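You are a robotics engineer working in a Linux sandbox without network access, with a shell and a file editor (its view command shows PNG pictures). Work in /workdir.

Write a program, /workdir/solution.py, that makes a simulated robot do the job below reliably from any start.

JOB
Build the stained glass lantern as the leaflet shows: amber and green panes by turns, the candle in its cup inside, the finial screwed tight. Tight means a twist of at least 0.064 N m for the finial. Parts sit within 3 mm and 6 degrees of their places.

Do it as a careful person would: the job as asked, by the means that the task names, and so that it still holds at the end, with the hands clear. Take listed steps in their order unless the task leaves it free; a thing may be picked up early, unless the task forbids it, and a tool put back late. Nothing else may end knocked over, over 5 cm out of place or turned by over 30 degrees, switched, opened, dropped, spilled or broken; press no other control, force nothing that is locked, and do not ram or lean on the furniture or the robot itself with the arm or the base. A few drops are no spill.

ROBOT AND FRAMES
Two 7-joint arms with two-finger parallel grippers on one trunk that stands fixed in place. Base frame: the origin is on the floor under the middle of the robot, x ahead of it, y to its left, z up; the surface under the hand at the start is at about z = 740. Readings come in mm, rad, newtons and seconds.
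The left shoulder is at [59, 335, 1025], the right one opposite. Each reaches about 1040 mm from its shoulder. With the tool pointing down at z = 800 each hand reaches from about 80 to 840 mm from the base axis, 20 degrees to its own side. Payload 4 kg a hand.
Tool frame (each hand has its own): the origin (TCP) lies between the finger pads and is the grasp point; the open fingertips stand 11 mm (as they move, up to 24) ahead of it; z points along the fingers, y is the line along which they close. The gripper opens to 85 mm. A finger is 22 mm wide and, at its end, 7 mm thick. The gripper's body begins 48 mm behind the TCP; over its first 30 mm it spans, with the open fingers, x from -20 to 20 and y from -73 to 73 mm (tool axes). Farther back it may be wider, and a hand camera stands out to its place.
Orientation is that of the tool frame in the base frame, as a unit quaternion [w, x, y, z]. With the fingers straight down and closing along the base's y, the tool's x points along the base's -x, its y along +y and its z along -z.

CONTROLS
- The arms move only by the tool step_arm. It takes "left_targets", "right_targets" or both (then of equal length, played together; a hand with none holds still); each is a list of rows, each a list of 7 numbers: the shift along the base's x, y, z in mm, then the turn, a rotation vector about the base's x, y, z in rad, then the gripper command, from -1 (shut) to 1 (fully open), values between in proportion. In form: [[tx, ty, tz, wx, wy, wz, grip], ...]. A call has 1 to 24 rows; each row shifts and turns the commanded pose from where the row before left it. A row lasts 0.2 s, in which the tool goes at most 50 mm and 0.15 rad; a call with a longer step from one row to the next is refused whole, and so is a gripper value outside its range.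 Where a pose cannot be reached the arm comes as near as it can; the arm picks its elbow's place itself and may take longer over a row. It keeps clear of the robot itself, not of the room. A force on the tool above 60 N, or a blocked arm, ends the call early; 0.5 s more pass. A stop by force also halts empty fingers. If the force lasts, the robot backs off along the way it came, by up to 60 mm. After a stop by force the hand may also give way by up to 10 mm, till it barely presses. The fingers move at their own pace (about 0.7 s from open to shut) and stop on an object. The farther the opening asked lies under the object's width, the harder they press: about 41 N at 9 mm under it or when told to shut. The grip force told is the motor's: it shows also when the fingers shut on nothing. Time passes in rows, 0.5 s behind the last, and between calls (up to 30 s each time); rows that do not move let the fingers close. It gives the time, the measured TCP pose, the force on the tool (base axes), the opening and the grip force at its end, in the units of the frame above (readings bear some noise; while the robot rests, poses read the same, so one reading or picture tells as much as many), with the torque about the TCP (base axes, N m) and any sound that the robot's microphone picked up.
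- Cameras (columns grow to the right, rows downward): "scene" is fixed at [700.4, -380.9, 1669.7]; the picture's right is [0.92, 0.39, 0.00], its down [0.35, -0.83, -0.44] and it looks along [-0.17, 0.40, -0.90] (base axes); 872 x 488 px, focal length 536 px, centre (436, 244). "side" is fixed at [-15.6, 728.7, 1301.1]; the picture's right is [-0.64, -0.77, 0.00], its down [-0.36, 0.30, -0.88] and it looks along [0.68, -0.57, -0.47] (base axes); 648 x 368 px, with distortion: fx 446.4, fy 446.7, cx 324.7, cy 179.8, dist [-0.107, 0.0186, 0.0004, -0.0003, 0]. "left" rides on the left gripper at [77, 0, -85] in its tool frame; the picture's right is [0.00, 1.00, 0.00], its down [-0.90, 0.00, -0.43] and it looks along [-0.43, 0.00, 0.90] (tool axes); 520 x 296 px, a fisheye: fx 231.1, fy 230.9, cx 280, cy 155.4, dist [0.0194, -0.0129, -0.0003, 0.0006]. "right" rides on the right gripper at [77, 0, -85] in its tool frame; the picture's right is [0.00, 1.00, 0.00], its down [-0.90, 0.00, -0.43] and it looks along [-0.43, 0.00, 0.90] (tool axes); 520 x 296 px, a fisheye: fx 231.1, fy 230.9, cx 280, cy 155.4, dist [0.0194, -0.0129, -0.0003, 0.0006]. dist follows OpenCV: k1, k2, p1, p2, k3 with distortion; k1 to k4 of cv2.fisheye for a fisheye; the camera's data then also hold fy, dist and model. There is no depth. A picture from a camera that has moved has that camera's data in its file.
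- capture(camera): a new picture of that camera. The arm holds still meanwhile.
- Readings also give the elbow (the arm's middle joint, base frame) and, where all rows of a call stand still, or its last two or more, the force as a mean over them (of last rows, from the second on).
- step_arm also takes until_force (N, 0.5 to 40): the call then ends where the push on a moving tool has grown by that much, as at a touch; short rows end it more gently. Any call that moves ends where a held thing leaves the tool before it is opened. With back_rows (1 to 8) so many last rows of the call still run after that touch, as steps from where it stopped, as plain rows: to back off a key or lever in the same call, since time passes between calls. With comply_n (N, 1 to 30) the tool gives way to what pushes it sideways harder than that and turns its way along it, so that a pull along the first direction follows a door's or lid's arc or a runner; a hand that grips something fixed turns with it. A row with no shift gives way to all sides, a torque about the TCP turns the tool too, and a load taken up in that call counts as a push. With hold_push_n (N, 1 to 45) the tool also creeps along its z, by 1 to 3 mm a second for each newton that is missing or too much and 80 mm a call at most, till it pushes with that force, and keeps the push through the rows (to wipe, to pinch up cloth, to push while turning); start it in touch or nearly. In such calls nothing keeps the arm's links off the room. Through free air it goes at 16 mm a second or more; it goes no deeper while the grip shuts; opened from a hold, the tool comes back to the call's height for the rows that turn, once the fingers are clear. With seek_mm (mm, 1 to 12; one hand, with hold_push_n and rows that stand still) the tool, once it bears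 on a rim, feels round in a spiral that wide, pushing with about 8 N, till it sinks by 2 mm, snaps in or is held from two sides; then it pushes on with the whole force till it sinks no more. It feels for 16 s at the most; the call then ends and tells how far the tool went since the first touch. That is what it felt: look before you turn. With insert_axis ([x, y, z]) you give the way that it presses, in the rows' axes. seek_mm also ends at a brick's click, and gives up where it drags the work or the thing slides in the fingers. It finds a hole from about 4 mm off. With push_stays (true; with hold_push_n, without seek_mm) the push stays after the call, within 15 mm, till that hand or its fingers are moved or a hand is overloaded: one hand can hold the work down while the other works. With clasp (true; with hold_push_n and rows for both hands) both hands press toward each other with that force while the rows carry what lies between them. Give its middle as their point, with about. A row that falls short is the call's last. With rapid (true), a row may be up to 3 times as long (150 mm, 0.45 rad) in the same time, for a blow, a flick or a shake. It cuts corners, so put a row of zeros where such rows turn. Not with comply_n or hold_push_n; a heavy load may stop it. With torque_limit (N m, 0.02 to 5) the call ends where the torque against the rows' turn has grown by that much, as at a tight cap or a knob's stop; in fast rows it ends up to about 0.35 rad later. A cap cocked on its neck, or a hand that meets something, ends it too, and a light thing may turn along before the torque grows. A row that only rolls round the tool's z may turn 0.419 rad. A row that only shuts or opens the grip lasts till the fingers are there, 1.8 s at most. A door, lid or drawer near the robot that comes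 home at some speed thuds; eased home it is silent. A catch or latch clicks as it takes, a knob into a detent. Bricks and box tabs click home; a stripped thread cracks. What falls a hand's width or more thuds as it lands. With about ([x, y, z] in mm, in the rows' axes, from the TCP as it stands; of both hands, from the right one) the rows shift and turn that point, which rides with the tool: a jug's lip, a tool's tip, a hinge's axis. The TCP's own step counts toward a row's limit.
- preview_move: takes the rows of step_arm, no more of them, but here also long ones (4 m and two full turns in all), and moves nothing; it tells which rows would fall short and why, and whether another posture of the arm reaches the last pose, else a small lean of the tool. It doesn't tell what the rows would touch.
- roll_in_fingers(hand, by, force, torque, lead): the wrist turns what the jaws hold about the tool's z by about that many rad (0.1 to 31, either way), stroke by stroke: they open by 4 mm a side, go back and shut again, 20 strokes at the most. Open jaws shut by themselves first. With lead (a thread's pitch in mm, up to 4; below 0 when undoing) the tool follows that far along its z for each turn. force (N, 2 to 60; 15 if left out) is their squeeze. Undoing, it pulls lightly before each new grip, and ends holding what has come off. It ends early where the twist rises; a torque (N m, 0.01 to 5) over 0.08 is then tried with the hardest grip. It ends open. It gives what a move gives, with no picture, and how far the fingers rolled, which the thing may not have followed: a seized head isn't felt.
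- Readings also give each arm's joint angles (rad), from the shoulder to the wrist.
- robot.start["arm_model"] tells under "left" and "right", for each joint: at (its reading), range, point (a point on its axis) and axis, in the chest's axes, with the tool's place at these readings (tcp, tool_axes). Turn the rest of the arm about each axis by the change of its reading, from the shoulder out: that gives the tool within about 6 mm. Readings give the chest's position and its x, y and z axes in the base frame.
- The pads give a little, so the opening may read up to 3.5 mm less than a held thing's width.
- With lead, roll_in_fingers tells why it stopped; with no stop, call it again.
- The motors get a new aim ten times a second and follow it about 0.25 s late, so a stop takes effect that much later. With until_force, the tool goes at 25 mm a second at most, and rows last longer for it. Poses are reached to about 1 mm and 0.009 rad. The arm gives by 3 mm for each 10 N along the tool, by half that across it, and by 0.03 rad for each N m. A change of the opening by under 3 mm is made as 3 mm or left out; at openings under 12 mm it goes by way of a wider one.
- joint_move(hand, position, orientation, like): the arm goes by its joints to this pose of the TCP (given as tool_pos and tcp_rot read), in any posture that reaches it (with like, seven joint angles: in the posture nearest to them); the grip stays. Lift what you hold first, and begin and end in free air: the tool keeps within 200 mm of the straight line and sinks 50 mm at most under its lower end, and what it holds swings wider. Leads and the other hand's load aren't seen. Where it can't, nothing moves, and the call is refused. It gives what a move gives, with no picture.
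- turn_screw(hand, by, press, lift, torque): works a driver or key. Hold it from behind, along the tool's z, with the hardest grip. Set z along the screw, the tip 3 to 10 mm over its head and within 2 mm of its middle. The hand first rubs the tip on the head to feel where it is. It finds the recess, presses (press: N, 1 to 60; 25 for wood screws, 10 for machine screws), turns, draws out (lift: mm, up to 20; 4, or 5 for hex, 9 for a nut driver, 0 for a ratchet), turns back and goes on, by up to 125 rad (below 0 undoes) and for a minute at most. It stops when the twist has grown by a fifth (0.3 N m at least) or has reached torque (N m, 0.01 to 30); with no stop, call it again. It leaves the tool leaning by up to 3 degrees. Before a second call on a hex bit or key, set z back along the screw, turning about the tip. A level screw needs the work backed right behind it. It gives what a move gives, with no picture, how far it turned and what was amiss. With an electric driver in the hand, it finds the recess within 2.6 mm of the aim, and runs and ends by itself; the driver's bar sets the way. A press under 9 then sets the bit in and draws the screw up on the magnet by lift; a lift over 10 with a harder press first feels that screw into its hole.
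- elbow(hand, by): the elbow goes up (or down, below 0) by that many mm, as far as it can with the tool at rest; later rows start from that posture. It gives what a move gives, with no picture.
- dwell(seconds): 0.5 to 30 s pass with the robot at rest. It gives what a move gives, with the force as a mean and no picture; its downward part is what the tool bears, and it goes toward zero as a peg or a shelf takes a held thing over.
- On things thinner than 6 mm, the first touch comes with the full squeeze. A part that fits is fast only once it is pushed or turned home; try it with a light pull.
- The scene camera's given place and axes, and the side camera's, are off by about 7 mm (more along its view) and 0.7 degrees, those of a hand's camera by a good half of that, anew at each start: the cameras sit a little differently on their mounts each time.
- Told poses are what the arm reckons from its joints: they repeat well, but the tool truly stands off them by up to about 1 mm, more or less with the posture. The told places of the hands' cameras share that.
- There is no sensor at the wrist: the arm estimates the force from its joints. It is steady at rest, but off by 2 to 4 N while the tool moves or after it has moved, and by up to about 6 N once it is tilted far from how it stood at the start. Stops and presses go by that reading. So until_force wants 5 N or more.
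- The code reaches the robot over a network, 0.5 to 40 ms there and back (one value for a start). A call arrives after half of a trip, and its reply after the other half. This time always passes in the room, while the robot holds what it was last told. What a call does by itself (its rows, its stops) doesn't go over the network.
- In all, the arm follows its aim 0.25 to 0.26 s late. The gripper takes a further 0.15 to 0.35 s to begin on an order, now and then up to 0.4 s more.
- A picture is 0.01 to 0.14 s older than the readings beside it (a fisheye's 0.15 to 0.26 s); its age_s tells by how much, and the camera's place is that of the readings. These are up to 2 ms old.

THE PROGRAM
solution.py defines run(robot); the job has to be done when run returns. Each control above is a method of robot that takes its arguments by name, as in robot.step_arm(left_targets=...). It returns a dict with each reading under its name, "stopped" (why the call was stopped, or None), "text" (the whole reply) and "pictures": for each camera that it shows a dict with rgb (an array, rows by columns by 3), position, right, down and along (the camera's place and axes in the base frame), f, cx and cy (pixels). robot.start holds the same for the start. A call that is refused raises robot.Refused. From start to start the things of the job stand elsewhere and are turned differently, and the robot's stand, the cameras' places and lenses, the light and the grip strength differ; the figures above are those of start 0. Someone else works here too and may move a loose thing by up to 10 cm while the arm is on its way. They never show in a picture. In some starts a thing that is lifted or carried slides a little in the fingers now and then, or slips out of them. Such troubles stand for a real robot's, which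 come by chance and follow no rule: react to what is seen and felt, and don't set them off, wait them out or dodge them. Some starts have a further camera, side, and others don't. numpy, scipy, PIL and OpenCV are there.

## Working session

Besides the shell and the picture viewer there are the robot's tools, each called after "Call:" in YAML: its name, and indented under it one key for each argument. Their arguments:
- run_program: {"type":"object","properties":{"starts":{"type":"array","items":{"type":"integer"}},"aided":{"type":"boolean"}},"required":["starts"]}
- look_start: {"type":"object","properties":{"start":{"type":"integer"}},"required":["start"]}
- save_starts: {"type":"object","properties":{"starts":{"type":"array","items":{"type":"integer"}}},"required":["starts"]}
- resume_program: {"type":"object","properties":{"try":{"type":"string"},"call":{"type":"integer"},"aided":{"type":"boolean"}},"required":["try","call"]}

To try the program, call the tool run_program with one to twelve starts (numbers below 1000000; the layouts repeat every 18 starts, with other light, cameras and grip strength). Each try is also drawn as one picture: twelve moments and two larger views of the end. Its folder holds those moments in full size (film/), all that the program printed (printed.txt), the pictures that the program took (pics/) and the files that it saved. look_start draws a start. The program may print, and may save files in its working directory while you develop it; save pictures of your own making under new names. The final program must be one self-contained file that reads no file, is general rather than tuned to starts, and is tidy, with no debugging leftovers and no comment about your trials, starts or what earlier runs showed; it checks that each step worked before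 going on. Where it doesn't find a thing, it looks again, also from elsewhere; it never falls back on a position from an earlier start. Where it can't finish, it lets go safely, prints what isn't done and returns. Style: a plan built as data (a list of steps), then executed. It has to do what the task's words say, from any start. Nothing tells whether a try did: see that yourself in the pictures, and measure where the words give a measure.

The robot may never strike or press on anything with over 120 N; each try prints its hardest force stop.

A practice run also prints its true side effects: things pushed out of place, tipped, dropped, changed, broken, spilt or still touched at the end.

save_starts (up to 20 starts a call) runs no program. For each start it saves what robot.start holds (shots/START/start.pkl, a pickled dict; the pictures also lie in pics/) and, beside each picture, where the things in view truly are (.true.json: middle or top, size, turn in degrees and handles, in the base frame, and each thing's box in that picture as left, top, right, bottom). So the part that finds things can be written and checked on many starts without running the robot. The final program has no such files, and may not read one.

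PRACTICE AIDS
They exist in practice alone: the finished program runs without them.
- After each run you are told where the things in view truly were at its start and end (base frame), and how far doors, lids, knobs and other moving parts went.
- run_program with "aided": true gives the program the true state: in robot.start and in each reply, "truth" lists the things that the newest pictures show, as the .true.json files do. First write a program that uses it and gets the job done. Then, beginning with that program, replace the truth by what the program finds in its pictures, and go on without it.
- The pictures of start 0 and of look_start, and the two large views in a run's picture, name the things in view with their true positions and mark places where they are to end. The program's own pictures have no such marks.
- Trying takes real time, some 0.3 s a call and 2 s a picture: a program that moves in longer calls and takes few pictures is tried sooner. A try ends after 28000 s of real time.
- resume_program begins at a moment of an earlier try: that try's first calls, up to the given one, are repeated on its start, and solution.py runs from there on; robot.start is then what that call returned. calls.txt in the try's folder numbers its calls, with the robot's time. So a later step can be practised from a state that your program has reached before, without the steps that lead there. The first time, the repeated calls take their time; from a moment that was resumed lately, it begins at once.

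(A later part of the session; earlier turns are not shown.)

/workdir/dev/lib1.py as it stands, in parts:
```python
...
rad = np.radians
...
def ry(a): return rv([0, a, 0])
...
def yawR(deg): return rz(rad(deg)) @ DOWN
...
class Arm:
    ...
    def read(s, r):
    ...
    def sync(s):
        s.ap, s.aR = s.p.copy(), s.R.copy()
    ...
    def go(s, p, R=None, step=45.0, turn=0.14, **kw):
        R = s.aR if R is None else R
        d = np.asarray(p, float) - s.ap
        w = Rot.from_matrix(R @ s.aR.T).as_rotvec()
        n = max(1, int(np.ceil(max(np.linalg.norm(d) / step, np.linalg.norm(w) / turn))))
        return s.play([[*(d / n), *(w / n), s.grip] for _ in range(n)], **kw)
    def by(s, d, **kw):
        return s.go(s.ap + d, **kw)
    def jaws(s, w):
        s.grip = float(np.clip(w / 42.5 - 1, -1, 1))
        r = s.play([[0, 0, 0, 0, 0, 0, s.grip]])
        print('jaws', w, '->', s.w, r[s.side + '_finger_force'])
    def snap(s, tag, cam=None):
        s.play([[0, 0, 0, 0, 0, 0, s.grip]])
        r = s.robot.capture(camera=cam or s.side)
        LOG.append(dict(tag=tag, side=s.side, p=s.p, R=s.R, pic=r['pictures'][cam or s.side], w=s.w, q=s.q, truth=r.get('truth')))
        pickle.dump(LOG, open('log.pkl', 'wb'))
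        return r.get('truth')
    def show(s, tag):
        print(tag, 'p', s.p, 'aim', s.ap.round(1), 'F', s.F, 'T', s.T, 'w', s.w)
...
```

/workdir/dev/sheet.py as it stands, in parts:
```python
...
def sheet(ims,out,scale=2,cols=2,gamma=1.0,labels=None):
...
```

```bash
cd /workdir && ls . dev runs && cat dev/lib1.py && cat dev/explore7.py && cat runs/009_start0/printed.txt
```

```text
.:
dev
pics
runs
shots
solution.py
start0
tmp

dev:
explore1.py
explore2.py
explore3.py
explore4.py
explore5.py
explore6.py
explore7.py
geo.py
kin0.py
lib0.py
lib1.py
ortho.py
ortho2.py
plan_view.py
sheet.py
sift_ba.py

runs:
002_start0
003_start0
004_start0
005_start0
006_start0
007_start0
008_start0
009_start0
import numpy as np, pickle
from scipy.spatial.transform import Rotation as Rot
rad = np.radians
def rv(w): return Rot.from_rotvec(w).as_matrix()
def rz(a): return rv([0, 0, a])
def ry(a): return rv([0, a, 0])
def rx(a): return rv([a, 0, 0])
DOWN = np.diag([-1.0, 1.0, -1.0])
def yawR(deg): return rz(rad(deg)) @ DOWN
LOG = []
def tip(w):
    return np.sqrt(57.2 ** 2 - (w / 2 - 6.1) ** 2) - 33

class Arm:
    def __init__(s, robot, side):
        s.robot, s.side = robot, side
        s.read(robot.start)
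        s.grip = s.w / 42.5 - 1 if robot.start[side + '_finger_force'] < 5 else -1
        s.grip = min(1, s.grip)
        s.ap, s.aR = s.p.copy(), s.R.copy()
    def read(s, r):
        s.last = r
        s.p = np.array(r[s.side + '_tool_pos'], float)
        q = r[s.side + '_tcp_rot']
        s.R = Rot.from_quat([q[1], q[2], q[3], q[0]]).as_matrix()
        s.q = np.array(r[s.side + '_joint angles'])
        s.F = np.array(r[s.side + '_wrist_force'])
        s.T = np.array(r[s.side + '_wrist_torque'])
        s.w = r[s.side + '_grip_width']
        extra = [l for l in r['text'].split('\n') if not l.startswith(('left_', 'right_', 'left joints', 'right joints', 'time_s', 'chest', 'stops so', 'hardest', 'stopped in row'))]
        if extra: print('   >>', extra)
    def sync(s):
        s.ap, s.aR = s.p.copy(), s.R.copy()
    def play(s, rows, **kw):
        for i in range(0, len(rows), 24):
            part = [[float(x) for x in row] for row in rows[i:i + 24]]
            r = s.robot.step_arm(**{s.side + '_targets': part}, **kw)
            s.read(r)
            a0, R0 = s.ap, s.aR
            for row in part:
                s.ap = s.ap + row[:3]; s.aR = rv(row[3:6]) @ s.aR
            if r['stopped'] and 'as much as' in r['stopped']:
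                d = s.ap - a0; f = np.clip((s.p - a0) @ d / (d @ d), -1, 1)
                s.ap = a0 + f * d; s.aR = rv(f * Rot.from_matrix(s.aR @ R0.T).as_rotvec()) @ R0
                break
            if r['stopped'] or 'hold_push_n' in kw:
                print('STOP', r['stopped'])
                s.sync()
                break
            if np.linalg.norm(s.p - s.ap) > 6: raise RuntimeError(f'short {s.p} {s.ap} ' + r['text'])
        return r
    def go(s, p, R=None, step=45.0, turn=0.14, **kw):
        R = s.aR if R is None else R
        d = np.asarray(p, float) - s.ap
        w = Rot.from_matrix(R @ s.aR.T).as_rotvec()
        n = max(1, int(np.ceil(max(np.linalg.norm(d) / step, np.linalg.norm(w) / turn))))
        return s.play([[*(d / n), *(w / n), s.grip] for _ in range(n)], **kw)
    def by(s, d, **kw):
        return s.go(s.ap + d, **kw)
    def jaws(s, w):
        s.grip = float(np.clip(w / 42.5 - 1, -1, 1))
        r = s.play([[0, 0, 0, 0, 0, 0, s.grip]])
        print('jaws', w, '->', s.w, r[s.side + '_finger_force'])
    def snap(s, tag, cam=None):
        s.play([[0, 0, 0, 0, 0, 0, s.grip]])
        r = s.robot.capture(camera=cam or s.side)
        LOG.append(dict(tag=tag, side=s.side, p=s.p, R=s.R, pic=r['pictures'][cam or s.side], w=s.w, q=s.q, truth=r.get('truth')))
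        pickle.dump(LOG, open('log.pkl', 'wb'))
        return r.get('truth')
    def show(s, tag):
        print(tag, 'p', s.p, 'aim', s.ap.round(1), 'F', s.F, 'T', s.T, 'w', s.w)
def tr(T, name):
    return [(t['centre'], t['yaw'], t['tilt'], t['foot_top_z']) for t in (T or []) if name in t['name']]
def run(robot):
    L, Rr = Arm(robot, 'left'), Arm(robot, 'right')
    Z = lambda z: np.array([0, 0, z])
    u = lambda a: np.array([np.cos(rad(a)), np.sin(rad(a)), 0])
    Rr.go([725, -253, 768], step=3, until_force=8); Rr.jaws(0); print(tr(Rr.snap('finial_grip'), 'finial'))
    Rr.go([725, -253, 900]); S = np.array([380, -60, 0.]); Rr.go(S + Z(900), yawR(-49)); Rr.go(S + Z(780))
    Rr.by([0, 0, -16], step=1, until_force=5); Rr.show('laid'); Rr.jaws(45); Rr.by([0, 0, 50])
    T = tr(Rr.snap('finial_laid'), 'finial'); print(T)
    f = np.array(T[0][0], float); b = u(T[0][1])
    Rp = yawR(T[0][1] - 180) @ ry(rad(45))
    print('z', Rp[:, 2], 'x', Rp[:, 0], b)
    tipc = f + b * (23 - 9.5); tipc[2] = 750
    p = tipc - 24 * Rp[:, 2]
    Rr.go(p + Z(50), Rp); Rr.snap('tilt_pre'); print(Rr.q, Rr.last['right_elbow'])
    Rr.go(p, step=3, until_force=8); Rr.show('tilt at'); Rr.jaws(0); print(tr(Rr.snap('tilt_grip'), 'finial'))
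    Rr.by([0, 0, 60])
    Rq = Rp @ ry(rad(-90))
    Rr.go(S + Z(830), Rq); print(tr(Rr.snap('tilt_turned'), 'finial')); print(Rr.q, Rr.last['right_elbow'])
    Rr.go(S + Z(778), step=5, until_force=8); Rr.by([0, 0, -16], step=1, until_force=5); Rr.show('stood'); print(tr(Rr.snap('tilt_stood'), 'finial'))
    Rr.jaws(45); Rr.by(-40 * Rq[:, 2] + Z(10), step=10); T = tr(Rr.snap('tilt_left'), 'finial'); print(T)
    Rr.by(Z(60)); Rr.go([400, -280, 1000], yawR(-30))
    f = np.array(T[0][0], float)
    L.jaws(45); L.go([f[0], f[1], 900], yawR(90)); L.go([f[0], f[1], 830]); L.snap('up_pre')
    L.go([f[0], f[1], 767], step=4, until_force=8); L.jaws(0); print(tr(L.snap('up_grip'), 'finial'))
    L.by(Z(210)); L.go([646, 87.5, 965]); T = L.snap('over_stud'); print(tr(T, 'finial'), tr(T, 'roof'))
    L.go([646, 87.5, 955], step=3, until_force=8)
    L.by([0, 0, -22], step=1, until_force=5); L.show('on stud'); T = L.snap('on_stud'); print(tr(T, 'finial'), tr(T, 'roof'))
   >> ['taken']
   >> ['taken']
jaws 0 -> 24.8 41.3
[([726.0, -253.0, 752.0], 70.0, 89, [739.0, 765.0])]
laid p [381.  -59.6 767.7] aim [380.  -60.  767.7] F [-0.9  0.3  0.5] T [-0.07 -0.03  0.01] w 24.8
jaws 45 -> 45.2 0.1
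[([384.0, -57.0, 752.0], 48.0, 87, [735.0, 770.0])]
z [ 0.47314679  0.52548275 -0.70710678] x [0.47314679 0.52548275 0.70710678] [0.66913061 0.74314483 0.        ]
   >> ['right hand out of reach, approached as far as the arm can: row 11 (row 11: joint 4 at its end (1 is at the shoulder); short by 0.0 mm and 0.105 rad)']
[ 0.162  0.658 -0.433  2.532  0.105 -0.613  0.543] [312.9, -294.0, 1358.7]
tilt at p [381.8 -59.9 767.4] aim [381.7 -59.6 767. ] F [-1.3 -0.2  0.1] T [ 0.03 -0.24  0.  ] w 45.2
jaws 0 -> 40.4 37.0
[([387.0, -63.0, 752.0], -1.0, 94, [736.0, 769.0])]
[([374.0, -76.0, 831.0], 39.0, 62, [808.0, 854.0])]
[ 0.819  1.183  0.281  0.934 -0.152  1.937  0.443] [331.0, -49.1, 1182.0]
stood p [380.6 -59.4 767.6] aim [380.  -60.  767.6] F [-0.9  0.8  1.2] T [-0.06 -0.15 -0.16] w 40.4
[([374.0, -76.0, 767.0], 39.0, 62, [744.0, 790.0])]
jaws 45 -> 45.2 0.1
[([375.0, -71.0, 752.0], 44.0, 87, [735.0, 770.0])]
   >> ['right hand out of reach, approached as far as the arm can: row 2 (row 2: joint 6 at its end (1 is at the shoulder); short by 28.0 mm and 0.017 rad)']
Traceback (most recent call last):
  File "solution.py", line 94, in run
    Rr.by(Z(60)); Rr.go([400, -280, 1000], yawR(-30))
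    ~~~~~^^^^^^^
  File "solution.py", line 59, in by
    return s.go(s.ap + d, **kw)
           ~~~~^^^^^^^^^^^^^^^^
  File "solution.py", line 57, in go
    return s.play([[*(d / n), *(w / n), s.grip] for _ in range(n)], **kw)
           ~~~~~~^^^^^^^^^^^^^^^^^^^^^^^^^^^^^^^^^^^^^^^^^^^^^^^^^^^^^^^^
  File "solution.py", line 50, in play
    if np.linalg.norm(s.p - s.ap) > 6: raise RuntimeError(f'short {s.p} {s.ap} ' + r['text'])
                                       ^^^^^^^^^^^^^^^^^^^^^^^^^^^^^^^^^^^^^^^^^^^^^^^^^^^^^^
RuntimeError: short [400.6 -38.2 837.9] [398.92587157 -38.98069018 865.88427125] time_s: 177.7
left_tool_pos: [401.5, 400.3, 1000.5]
left_tcp_rot: [0.0, -0.461, 0.887, 0.0]
left_wrist_force: [-0.2, -0.9, -1.6]
left_wrist_torque: [0.15, -0.03, -0.11]
left_grip_width: 49.6
left_finger_force: 0.0
left_joint angles: [-0.583, 0.176, -0.44, 1.84, 0.082, 1.145, 2.297]
left_elbow: [116.1, 374.1, 1440.0]
right_tool_pos: [400.6, -38.2, 837.9]
right_tcp_rot: [0.1, 0.789, 0.439, -0.417]
right_wrist_force: [-2.4, -1.9, 0.0]
right_wrist_torque: [0.08, -0.22, -0.28]
right_grip_width: 45.2
right_finger_force: 0.1
right_joint angles: [0.696, 1.255, -0.07, 0.721, 0.068, 2.054, 0.267]
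right_elbow: [369.9, -77.9, 1156.0]
right hand out of reach, approached as far as the arm can: row 2 (row 2: joint 6 at its end (1 is at the shoulder); short by 28.0 mm and 0.017 rad)
right joints allow a turn about the tool's z of: [3.491, -2.793]
chest position: [-0.1, -0.2, 1024.8]
chest axes: [[1.0, 0.0, 0.0], [0.0, 1.0, 0.0], [0.0, 0.0, 1.0]]
```

```bash
cd /workdir && cat dev/geo.py dev/kin0.py dev/sheet.py && cat runs/009_start0/calls.txt | tail -40
```

```text
import numpy as np, cv2, pickle
from scipy.spatial.transform import Rotation as Rot
from scipy.optimize import least_squares
from scipy.ndimage import map_coordinates
def rv(w): return Rot.from_rotvec(w).as_matrix()
def rz(a): return rv([0,0,a])
class Cam:
    def __init__(s,pic,cal=np.zeros(6)):
        s.pic=pic; s.rgb=pic['rgb']
        R=np.array([pic['right'],pic['down'],pic['along']]).T
        u,_,v=np.linalg.svd(R); s.R0=u@v; s.C0=np.array(pic['position'],float)
        s.set(cal)
    def set(s,cal,d=np.zeros(6)):
        s.C=s.C0+s.R0@cal[:3]+d[:3]; s.R=rv(d[3:])@s.R0@rv(cal[3:]); return s
    def proj(s,X):
        p=s.pic; Y=(np.asarray(X,float)-s.C)@s.R
        r=np.hypot(Y[...,0],Y[...,1])+1e-9; t=np.arctan2(r,Y[...,2]); k=p['dist']; t2=t*t
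        d=t*(1+t2*(k[0]+t2*(k[1]+t2*(k[2]+t2*k[3]))))/r
        return np.stack([p['cx']+p['f']*d*Y[...,0],p['cy']+p['fy']*d*Y[...,1]],-1)
    def ray(s,uv):
        p=s.pic; uv=np.asarray(uv,float); x=(uv[...,0]-p['cx'])/p['f']; y=(uv[...,1]-p['cy'])/p['fy']
        d=np.hypot(x,y)+1e-12; t=d.copy(); k=p['dist']
        for _ in range(8):
            t2=t*t; t=d/(1+t2*(k[0]+t2*(k[1]+t2*(k[2]+t2*k[3]))))
        return np.stack([np.sin(t)*x/d,np.sin(t)*y/d,np.cos(t)],-1)@s.R.T
    def sample(s,X,img=None):
        uv=s.proj(X).astype(np.float32)
        return cv2.remap(s.rgb if img is None else img,uv[...,0],uv[...,1],cv2.INTER_CUBIC)
import sys; sys.path.insert(0,'dev')
from geo import *
st=pickle.load(open('shots/0/start.pkl','rb'))
class Kin:
    def __init__(s,st,side):
        m=st['arm_model'][side]; s.at=np.array(m['at']); s.rng=np.array(m['range'])
        A=np.array(st['chest axes']).T; o=np.array(st['chest position'])
        s.pt=np.array(m['point'])@A.T+o; s.ax=np.array(m['axis'])@A.T; s.ax/=np.linalg.norm(s.ax,axis=1)[:,None]
        s.tcp=A@m['tcp']+o; s.R=A@np.array(m['tool_axes']).T
    def fk(s,q):
        R=np.eye(3); t=np.zeros(3); P=[];A=[]
        for i in range(7):
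            P.append(R@s.pt[i]+t); A.append(R@s.ax[i])
            Ri=rv(s.ax[i]*(q[i]-s.at[i])); t=t+R@(s.pt[i]-Ri@s.pt[i]); R=R@Ri
        return R@s.tcp+t,R@s.R,np.array(P),np.array(A)
    def follow(s,q,p1,R1,W=np.ones(7),pull=0,q0=None):
        p0,R0,_,_=s.fk(q); w=Rot.from_matrix(R1@R0.T).as_rotvec()
        n=int(max(np.linalg.norm(p1-p0)/10,np.linalg.norm(w)/.03))+2
        for k in list(range(1,n+1))+[n,n]:
            pt=p0+(p1-p0)*k/n; Rt=rv(w*k/n)@R0
            p,R,P,A=s.fk(q)
            J=np.vstack([np.cross(A,p-P).T/1000,A.T])*W
            e=np.r_[(pt-p)/1000,Rot.from_matrix(Rt@R.T).as_rotvec()]
            q=q+W*(J.T@np.linalg.solve(J@J.T+1e-6*np.eye(6),e))
        return q
if __name__=='__main__':
    K=Kin(st,'left')
    log=pickle.load(open('runs/004_start0/log.pkl','rb'))[:22]
    q=np.array(st['left_joint angles'])
    for e in log:
        p,R,P,A=K.fk(e['q'])
        q=K.follow(q,e['p'],e['R'])
        print(e['tag'],(p-e['p']).round(1),(q-e['q']).round(2))
    for i in range(18):
        s=pickle.load(open(f'shots/{i}/start.pkl','rb'))
        print(i,s['right_elbow'],s['right_joint angles'],s['left_elbow'],s['left_joint angles'],s['left_tcp_rot'])
import sys,pickle,cv2,numpy as np
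def sheet(ims,out,scale=2,cols=2,gamma=1.0,labels=None):
    o=[]
    for k,im in enumerate(ims):
        im=(255*(im/255.)**gamma).astype(np.uint8)
        im=cv2.resize(im[...,::-1],None,fx=scale,fy=scale,interpolation=cv2.INTER_CUBIC)
        if labels: cv2.putText(im,str(labels[k]),(5,18),0,0.6,(0,255,255),2)
        o.append(im)
    while len(o)%cols: o.append(o[0]*0)
    cv2.imwrite(out,np.vstack([np.hstack(o[i:i+cols]) for i in range(0,len(o),cols)]))
114 127.6 s step_arm
115 131.3 s step_arm
116 132.2 s step_arm
117 133.0 s step_arm
118 133.0 s capture
119 133.9 s step_arm
120 134.6 s step_arm
121 134.6 s capture
122 136.8 s step_arm
123 138.4 s step_arm
124 139.1 s step_arm
125 139.1 s capture
126 140.3 s step_arm
127 142.8 s step_arm
128 144.1 s step_arm
129 147.7 s step_arm
130 148.8 s step_arm
131 149.8 s step_arm
132 150.5 s step_arm
133 150.5 s capture
134 153.3 s step_arm
135 154.1 s step_arm
136 154.1 s capture
137 158.0 s step_arm
138 159.3 s step_arm
139 160.1 s step_arm
140 160.1 s capture
141 161.0 s step_arm
142 164.7 s step_arm
143 165.4 s step_arm
144 165.4 s capture
145 168.2 s step_arm
146 172.1 s step_arm
147 172.8 s step_arm
148 172.8 s capture
149 173.9 s step_arm
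150 175.5 s step_arm
151 176.2 s step_arm
152 176.2 s capture
153 177.7 s step_arm
```

```bash
cd /workdir && cat > tmp/v9.py <<'E'
import sys; sys.path.insert(0,'dev')
from sheet import *
log=pickle.load(open('runs/009_start0/log.pkl','rb'))
for e in log: print(e['tag'],e['p'],e['w'],[t for t in e['truth'] if 'finial' in t['name']])
sheet([e['pic']['rgb'][60:296,140:420] for e in log],'tmp/a.png',scale=2,cols=3,gamma=0.8,labels=[e['tag'] for e in log])
E
python tmp/v9.py
```

```text
finial_grip [ 726.1 -252.2  767.9] 24.8 [{'name': 'finial', 'centre': [726.0, -253.0, 752.0], 'size': [25.0, 25.0, 46.0], 'yaw': 70.0, 'tilt': 89, 'foot_top_z': [739.0, 765.0]}]
finial_laid [380.7 -59.7 817.5] 45.2 [{'name': 'finial', 'centre': [384.0, -57.0, 752.0], 'size': [25.0, 25.0, 46.0], 'yaw': 48.0, 'tilt': 87, 'foot_top_z': [735.0, 770.0]}]
tilt_pre [381.7 -59.8 816.9] 45.2 [{'name': 'finial', 'centre': [384.0, -57.0, 752.0], 'size': [25.0, 25.0, 46.0], 'yaw': 48.0, 'tilt': 87, 'foot_top_z': [735.0, 770.0]}]
tilt_grip [382.2 -59.5 768.9] 40.4 [{'name': 'finial', 'centre': [387.0, -63.0, 752.0], 'size': [25.0, 25.0, 46.0], 'yaw': -1.0, 'tilt': 94, 'foot_top_z': [736.0, 769.0]}]
tilt_turned [380.4 -60.3 831.7] 40.4 [{'name': 'finial', 'centre': [374.0, -76.0, 831.0], 'size': [25.0, 25.0, 46.0], 'yaw': 39.0, 'tilt': 62, 'foot_top_z': [808.0, 854.0]}]
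tilt_stood [380.6 -59.5 767.6] 40.4 [{'name': 'finial', 'centre': [374.0, -76.0, 767.0], 'size': [25.0, 25.0, 46.0], 'yaw': 39.0, 'tilt': 62, 'foot_top_z': [744.0, 790.0]}]
tilt_left [399.8 -39.  806.3] 45.2 [{'name': 'finial', 'centre': [375.0, -71.0, 752.0], 'size': [25.0, 25.0, 46.0], 'yaw': 44.0, 'tilt': 87, 'foot_top_z': [735.0, 770.0]}]
```

View /workdir/tmp/a.png

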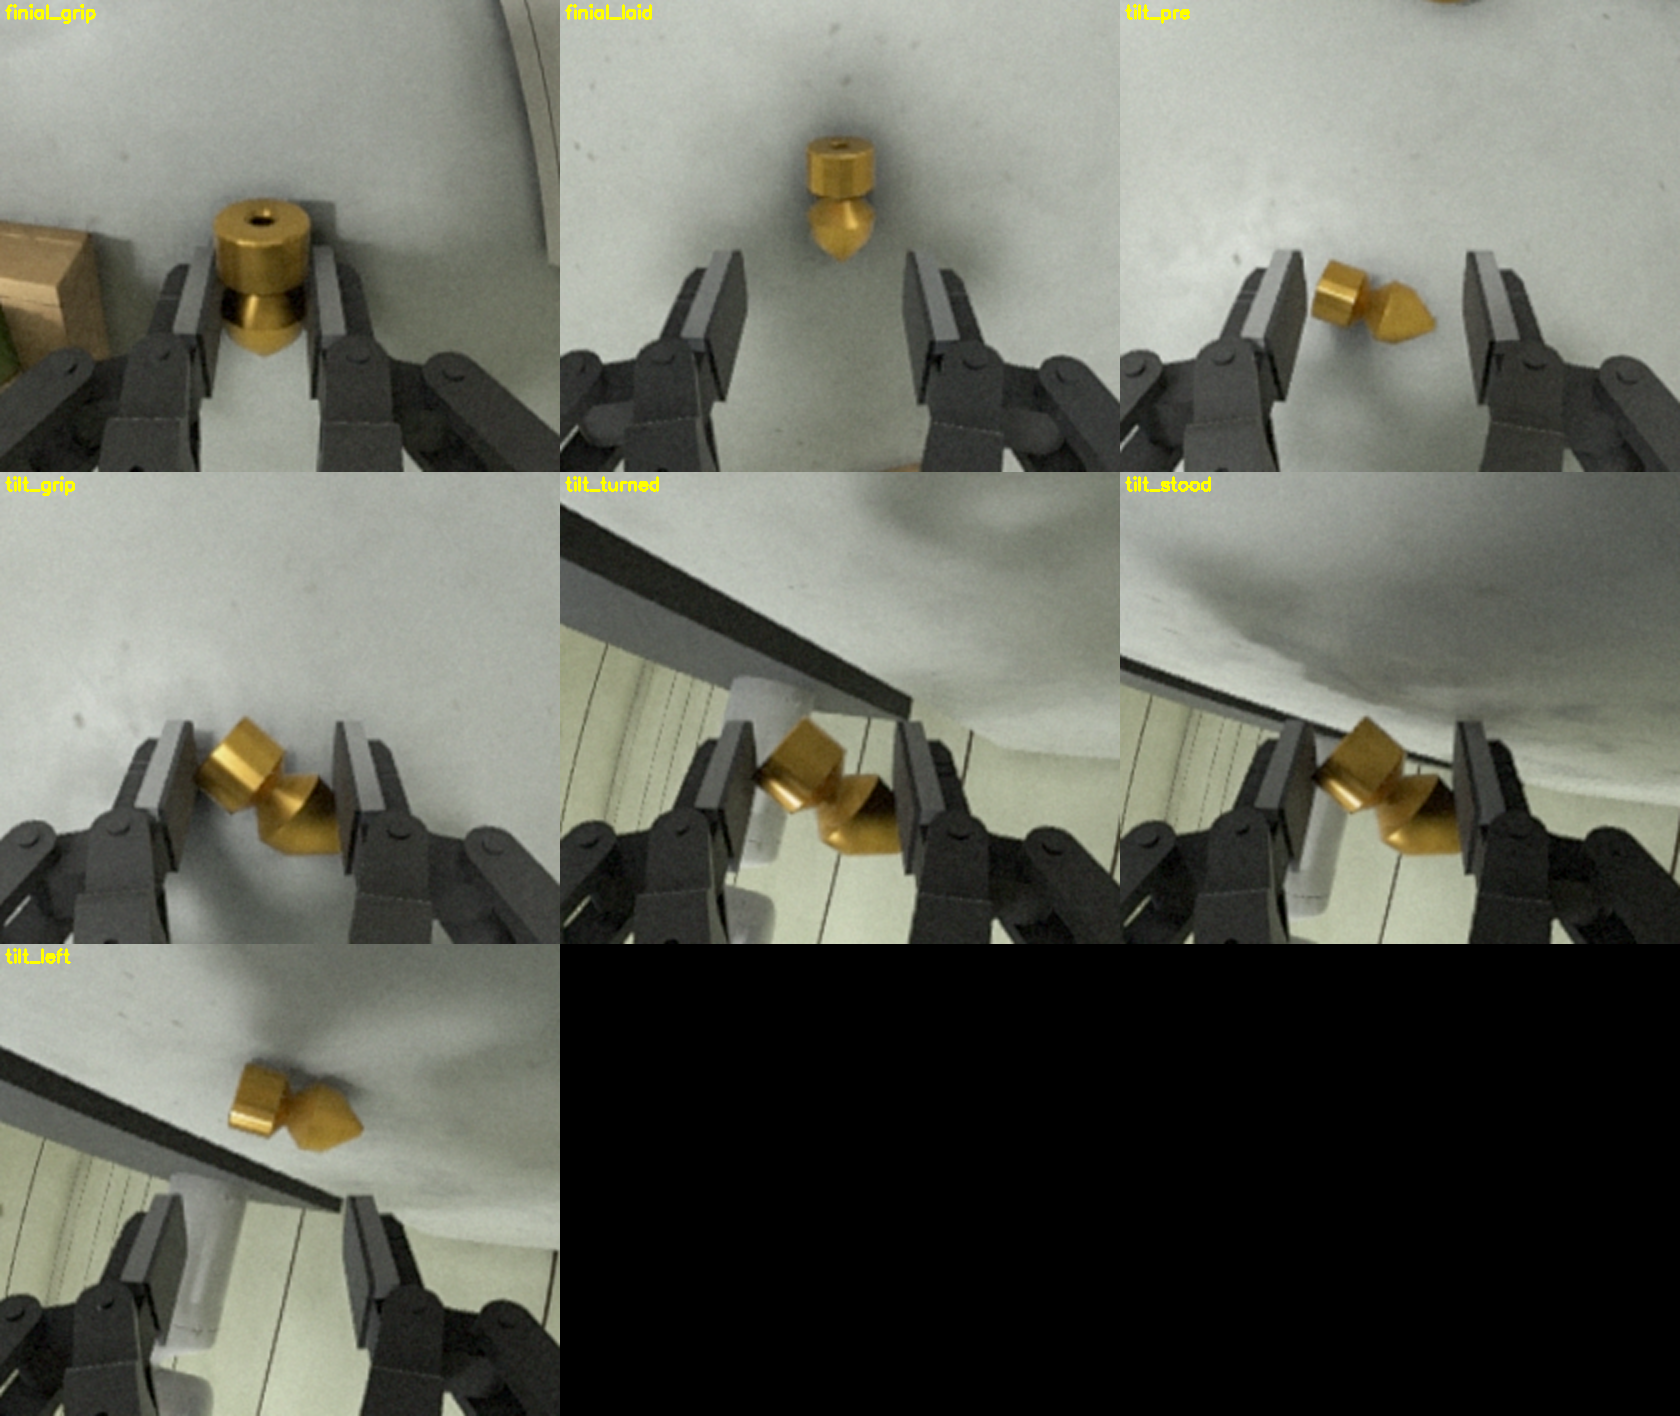

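View /workdir/start0/pics/000_scene.png

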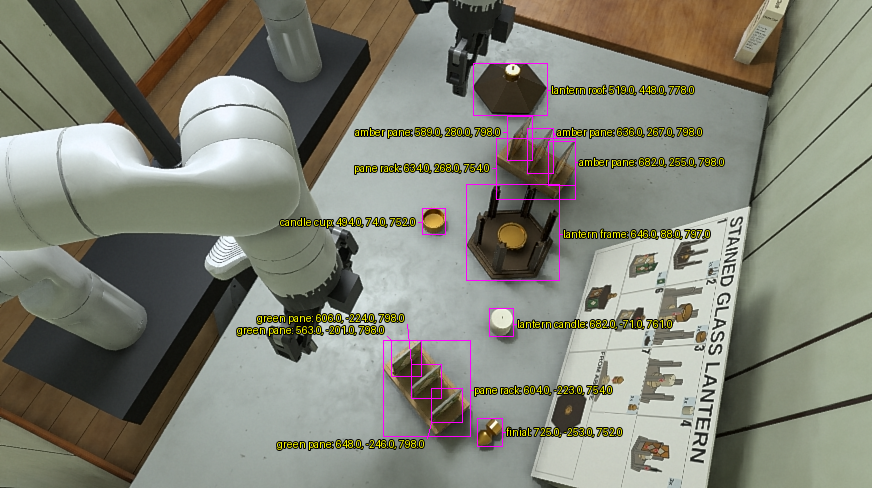

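```bash
cd /workdir && cat > dev/explore8.py <<'E'
def tr(T, name):
    return [(t['centre'], t['yaw'], t['tilt'], t['foot_top_z']) for t in (T or []) if name in t['name']]
def run(robot):
    L, Rr = Arm(robot, 'left'), Arm(robot, 'right')
    Z = lambda z: np.array([0, 0, z])
    u = lambda a: np.array([np.cos(rad(a)), np.sin(rad(a)), 0])
    S = np.array([380, -60, 0.])
    f = np.array([384, -57, 752.]); b = u(131)
    Rp = yawR(131 - 180) @ ry(rad(45))
    print('z', Rp[:, 2], 'x', Rp[:, 0], b)
    tipc = f + b * (23 - 9.5); tipc[2] = 750
    p = tipc - 24 * Rp[:, 2]
    Rr.go(p + Z(50), Rp); Rr.snap('tilt_pre'); print(Rr.q, Rr.last['right_elbow'])
    Rr.go(p, step=3, until_force=8); Rr.show('tilt at'); Rr.jaws(0); print(tr(Rr.snap('tilt_grip'), 'finial'))
    Rr.by([0, 0, 60])
    Rq = Rp @ ry(rad(-90))
    Rr.go(S + Z(830), Rq); print(tr(Rr.snap('tilt_turned'), 'finial')); print(Rr.q, Rr.last['right_elbow'])
    Rr.go(S + Z(778), step=5, until_force=8); Rr.by([0, 0, -16], step=1, until_force=5); Rr.show('stood'); print(tr(Rr.snap('tilt_stood'), 'finial'))
    Rr.jaws(45); Rr.by(-40 * Rq[:, 2] + Z(10), step=10); T = tr(Rr.snap('tilt_left'), 'finial'); print(T)
    Rr.go(Rr.ap + Z(60), yawR(-49)); Rr.go([400, -280, 1000], yawR(-30))
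    f = np.array(T[0][0], float)
    L.jaws(45); L.go([f[0], f[1], 900], yawR(90)); L.go([f[0], f[1], 830]); L.snap('up_pre')
    L.go([f[0], f[1], 767], step=4, until_force=8); L.jaws(0); print(tr(L.snap('up_grip'), 'finial'))
    L.by(Z(210)); L.go([646, 87.5, 965]); T = L.snap('over_stud'); print(tr(T, 'finial'), tr(T, 'roof'))
    L.go([646, 87.5, 955], step=3, until_force=8)
    L.by([0, 0, -22], step=1, until_force=5); L.show('on stud'); T = L.snap('on_stud'); print(tr(T, 'finial'), tr(T, 'roof'))
E
cat dev/lib1.py dev/explore8.py > solution.py
```

```text
(no output)
```

Call:
resume_program:
  try: "009_start0"
  call: 132
  aided: true

```text
start 0: the program ran to its end; ended at 203 s after 38 calls; force stops 0; side effects: ln finial is still touched; picture: runs/010_start0/film.png
truly, at the start (base frame, mm): lantern frame middle [646.0, 88.0, 797.0], turned 85.0 degrees; candle cup middle [494.0, 74.0, 752.0], turned -109.0 degrees; lantern candle middle [682.0, -71.0, 761.0], turned -141.0 degrees; amber pane middle [589.0, 280.0, 798.0], turned -105.0 degrees; amber pane middle [636.0, 267.0, 798.0], turned -105.0 degrees; amber pane middle [682.0, 255.0, 798.0], turned -105.0 degrees; green pane middle [563.0, -201.0, 798.0], turned -117.0 degrees; green pane middle [606.0, -224.0, 798.0], turned -117.0 degrees; green pane middle [648.0, -246.0, 798.0], turned -117.0 degrees; lantern roof middle [519.0, 448.0, 778.0], turned 81.0 degrees; finial middle [725.0, -253.0, 752.0], turned 68.0 degrees; pane rack middle [634.0, 268.0, 754.0], turned -105.0 degrees; pane rack middle [604.0, -223.0, 754.0], turned -117.0 degrees
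truly, at the end (base frame, mm): lantern frame middle [645.0, 88.0, 797.0], turned 86.0 degrees; candle cup middle [494.0, 74.0, 752.0], turned -109.0 degrees; lantern candle middle [682.0, -71.0, 761.0], turned -141.0 degrees; amber pane middle [590.0, 93.0, 804.0], turned -95.0 degrees; amber pane middle [636.0, 267.0, 798.0], turned -105.0 degrees; amber pane middle [682.0, 255.0, 798.0], turned -105.0 degrees; green pane middle [563.0, -201.0, 798.0], turned -117.0 degrees; green pane middle [606.0, -224.0, 798.0], turned -117.0 degrees; green pane middle [649.0, -246.0, 798.0], turned -117.0 degrees; lantern roof middle [646.0, 88.0, 885.0], turned 86.0 degrees; finial middle [646.0, 88.0, 940.0], turned 109.0 degrees; pane rack middle [634.0, 268.0, 754.0], turned -105.0 degrees; lantern leaflet middle [901.0, -72.0, 873.0], turned -89.0 degrees; pane rack middle [604.0, -223.0, 754.0], turned -117.0 degrees
z [-0.46390379  0.53366026 -0.70710678] x [-0.46390379  0.53366026  0.70710678] [-0.65605903  0.75470958  0.        ]
[-0.393  1.237 -1.138  1.716  0.361  0.934  1.611] [422.0, -490.0, 1167.8]
tilt at p [386.6 -59.5 767.8] aim [386.3 -59.6 767. ] F [-0.1 -1.3  0.3] T [ 0.19 -0.05 -0.18] w 45.2
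jaws 0 -> 24.4 40.8
[([384.0, -57.0, 752.0], 48.0, 87, [735.0, 770.0])]
[([391.0, -71.0, 828.0], 110.0, 3, [805.0, 852.0])]
[ 0.937  0.85  -0.38   1.766  0.972  1.314  0.391] [251.0, -80.2, 1304.2]
stood p [380.6 -59.5 766.7] aim [380.  -60.  766.7] F [-2.   1.2  0.7] T [-0.24 -0.29  0.16] w 24.4
[([391.0, -71.0, 764.0], 110.0, 3, [740.0, 787.0])]
jaws 45 -> 44.8 0.1
[([391.0, -72.0, 763.0], 109.0, 0, [740.0, 786.0])]
jaws 45 -> 44.8 0.0
jaws 0 -> 24.4 41.0
[([390.0, -72.0, 763.0], 109.0, 1, [740.0, 786.0])]
[([645.0, 88.0, 961.0], 109.0, 1, [938.0, 984.0])] [([646.0, 87.0, 885.0], 86.0, 0, [847.0, 923.0])]
on stud p [645.8  88.8 944.7] aim [646.   87.5 944.7] F [ 1.3 -3.4  1.5] T [0.45 0.2  0.06] w 24.4
[([646.0, 88.0, 940.0], 109.0, 0, [917.0, 963.0])] [([646.0, 88.0, 885.0], 86.0, 0, [847.0, 923.0])]
```

```bash
cd /workdir && cat > tmp/v9.py <<'E'
import sys; sys.path.insert(0,'dev')
from sheet import *
log=pickle.load(open(sys.argv[1]+'/log.pkl','rb'))
for e in log: print(e['tag'],e['p'],e['w'],[t for t in e['truth'] if 'finial' in t['name']])
sheet([e['pic']['rgb'][60:296,140:420] for e in log],'tmp/a.png',scale=2,cols=3,gamma=0.8,labels=[e['tag'] for e in log])
E
python tmp/v9.py runs/010_start0; tail -5 runs/010_start0/calls.txt
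```

```text
tilt_pre [386.  -59.9 817.3] 45.2 [{'name': 'finial', 'centre': [384.0, -57.0, 752.0], 'size': [25.0, 25.0, 46.0], 'yaw': 48.0, 'tilt': 87, 'foot_top_z': [735.0, 770.0]}]
tilt_grip [386.6 -59.5 767.9] 24.4 [{'name': 'finial', 'centre': [384.0, -57.0, 752.0], 'size': [25.0, 25.0, 46.0], 'yaw': 48.0, 'tilt': 87, 'foot_top_z': [735.0, 770.0]}]
tilt_turned [380.4 -59.7 831.3] 24.4 [{'name': 'finial', 'centre': [391.0, -71.0, 828.0], 'size': [25.0, 25.0, 46.0], 'yaw': 110.0, 'tilt': 3, 'foot_top_z': [805.0, 852.0]}]
tilt_stood [380.6 -59.5 766.7] 24.4 [{'name': 'finial', 'centre': [391.0, -71.0, 764.0], 'size': [25.0, 25.0, 46.0], 'yaw': 110.0, 'tilt': 3, 'foot_top_z': [740.0, 787.0]}]
tilt_left [361.5 -38.3 805.3] 44.8 [{'name': 'finial', 'centre': [391.0, -72.0, 763.0], 'size': [25.0, 25.0, 46.0], 'yaw': 109.0, 'tilt': 0, 'foot_top_z': [740.0, 786.0]}]
up_pre [390.4 -70.9 831.1] 44.8 [{'name': 'finial', 'centre': [391.0, -72.0, 763.0], 'size': [25.0, 25.0, 46.0], 'yaw': 109.0, 'tilt': 0, 'foot_top_z': [740.0, 786.0]}]
up_grip [390.6 -70.9 768. ] 24.4 [{'name': 'finial', 'centre': [390.0, -72.0, 763.0], 'size': [25.0, 25.0, 46.0], 'yaw': 109.0, 'tilt': 1, 'foot_top_z': [740.0, 786.0]}]
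over_stud [644.6  88.8 965.9] 24.4 [{'name': 'finial', 'centre': [645.0, 88.0, 961.0], 'size': [25.0, 25.0, 46.0], 'yaw': 109.0, 'tilt': 1, 'foot_top_z': [938.0, 984.0]}]
on_stud [645.8  88.8 944.7] 24.4 [{'name': 'finial', 'centre': [646.0, 88.0, 940.0], 'size': [25.0, 25.0, 46.0], 'yaw': 109.0, 'tilt': 0, 'foot_top_z': [917.0, 963.0]}]
166 196.8 s capture
167 198.1 s step_arm
168 201.8 s step_arm
169 202.5 s step_arm
170 202.5 s capture
```

View /workdir/tmp/a.png

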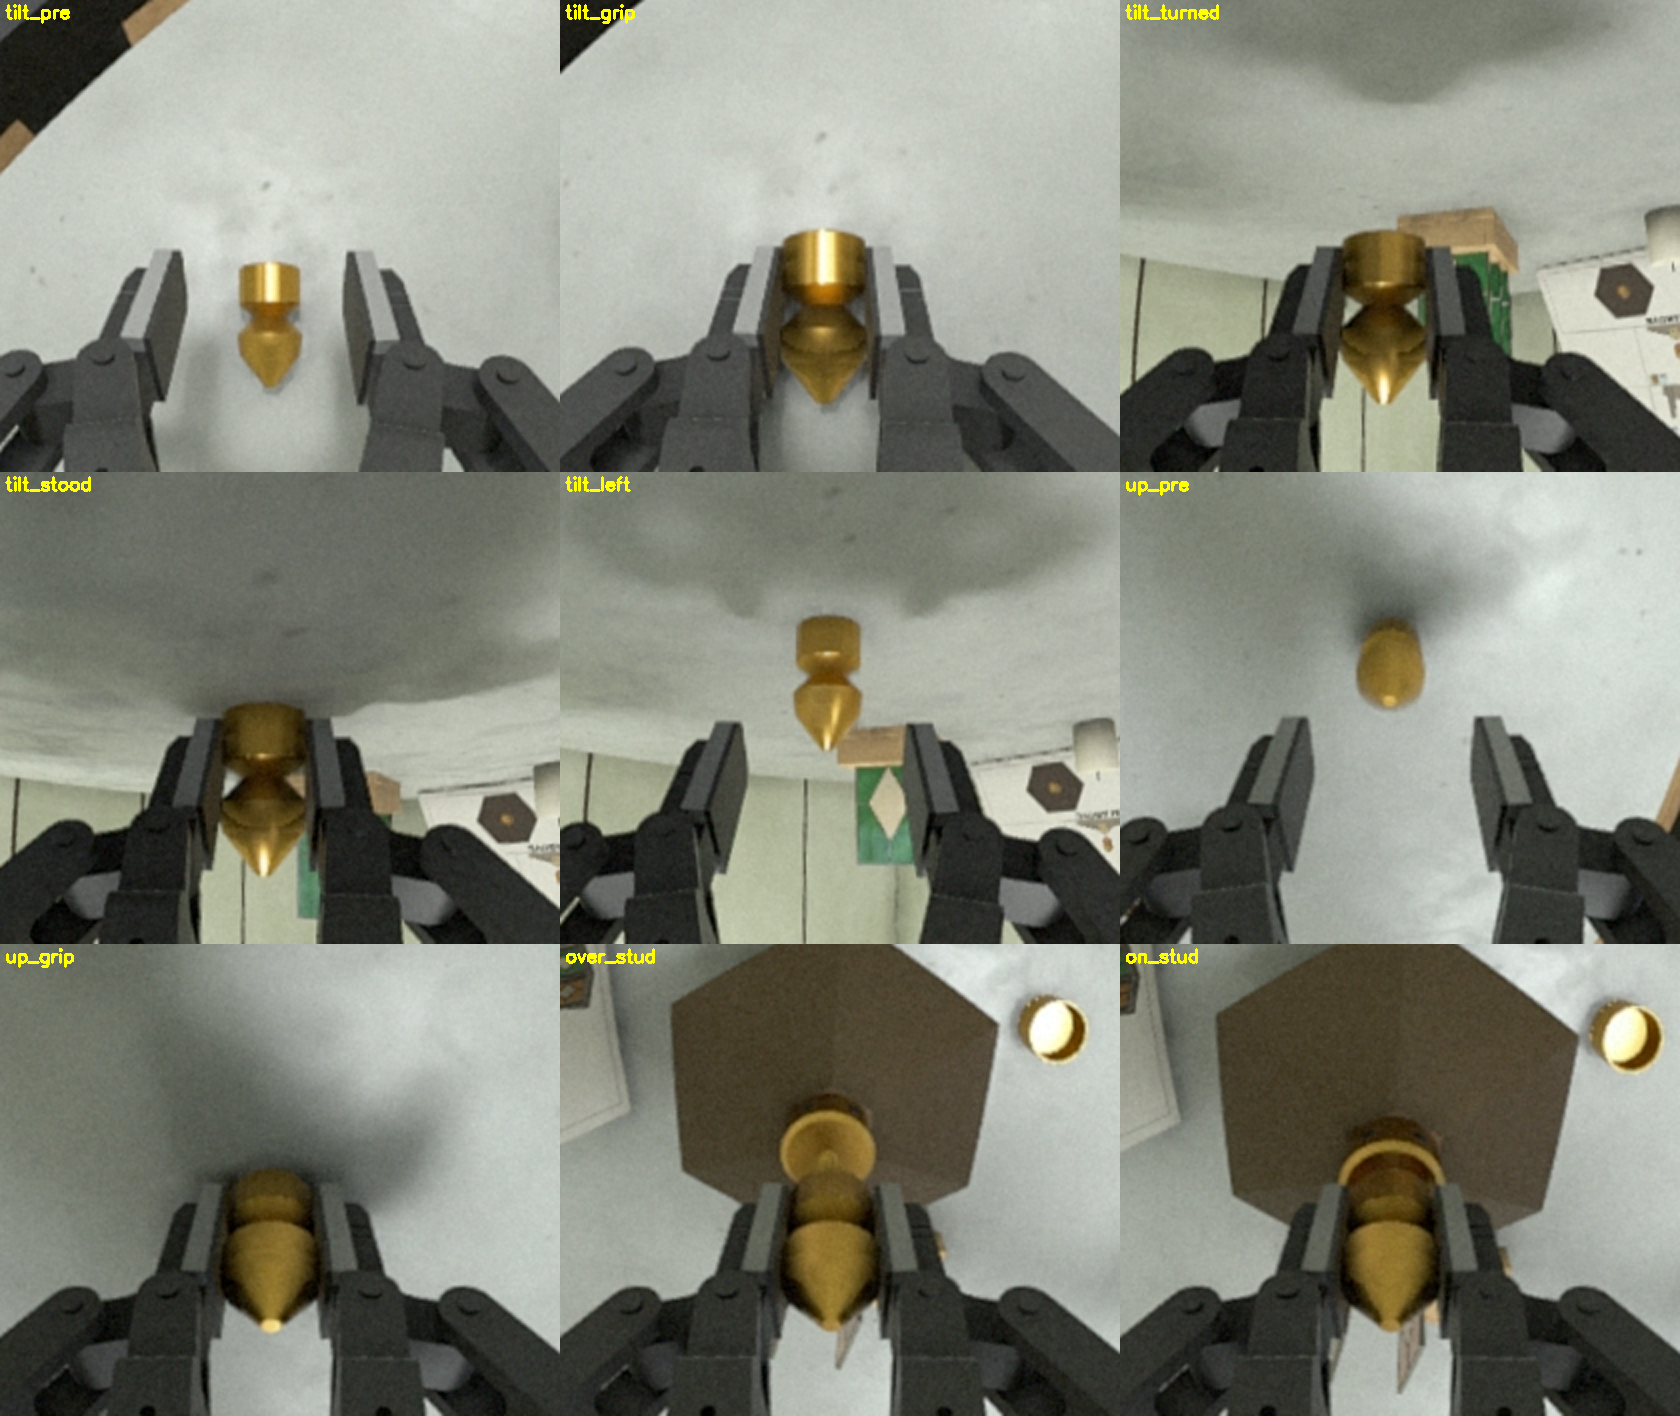

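```bash
cd /workdir && cat > dev/explore9.py <<'E'
def tr(T, name):
    return [(t['centre'], t['yaw'], t['tilt'], t['foot_top_z']) for t in (T or []) if name in t['name']]
def run(robot):
    L = Arm(robot, 'left')
    for k in range(8):
        r = robot.roll_in_fingers(hand='left', by=3.14, force=15, torque=0.08, lead=1.0)
        L.read(r); L.sync(); L.grip = L.w / 42.5 - 1
        print(r['stopped'], r['time_s'], [k for k in r if not k.startswith(('left', 'right'))]); L.show('rolled')
        T = L.snap('rolled'); print(tr(T, 'finial'), tr(T, 'roof'), tr(T, 'frame'))
E
cat dev/lib1.py dev/explore9.py > solution.py
```

```text
(no output)
```

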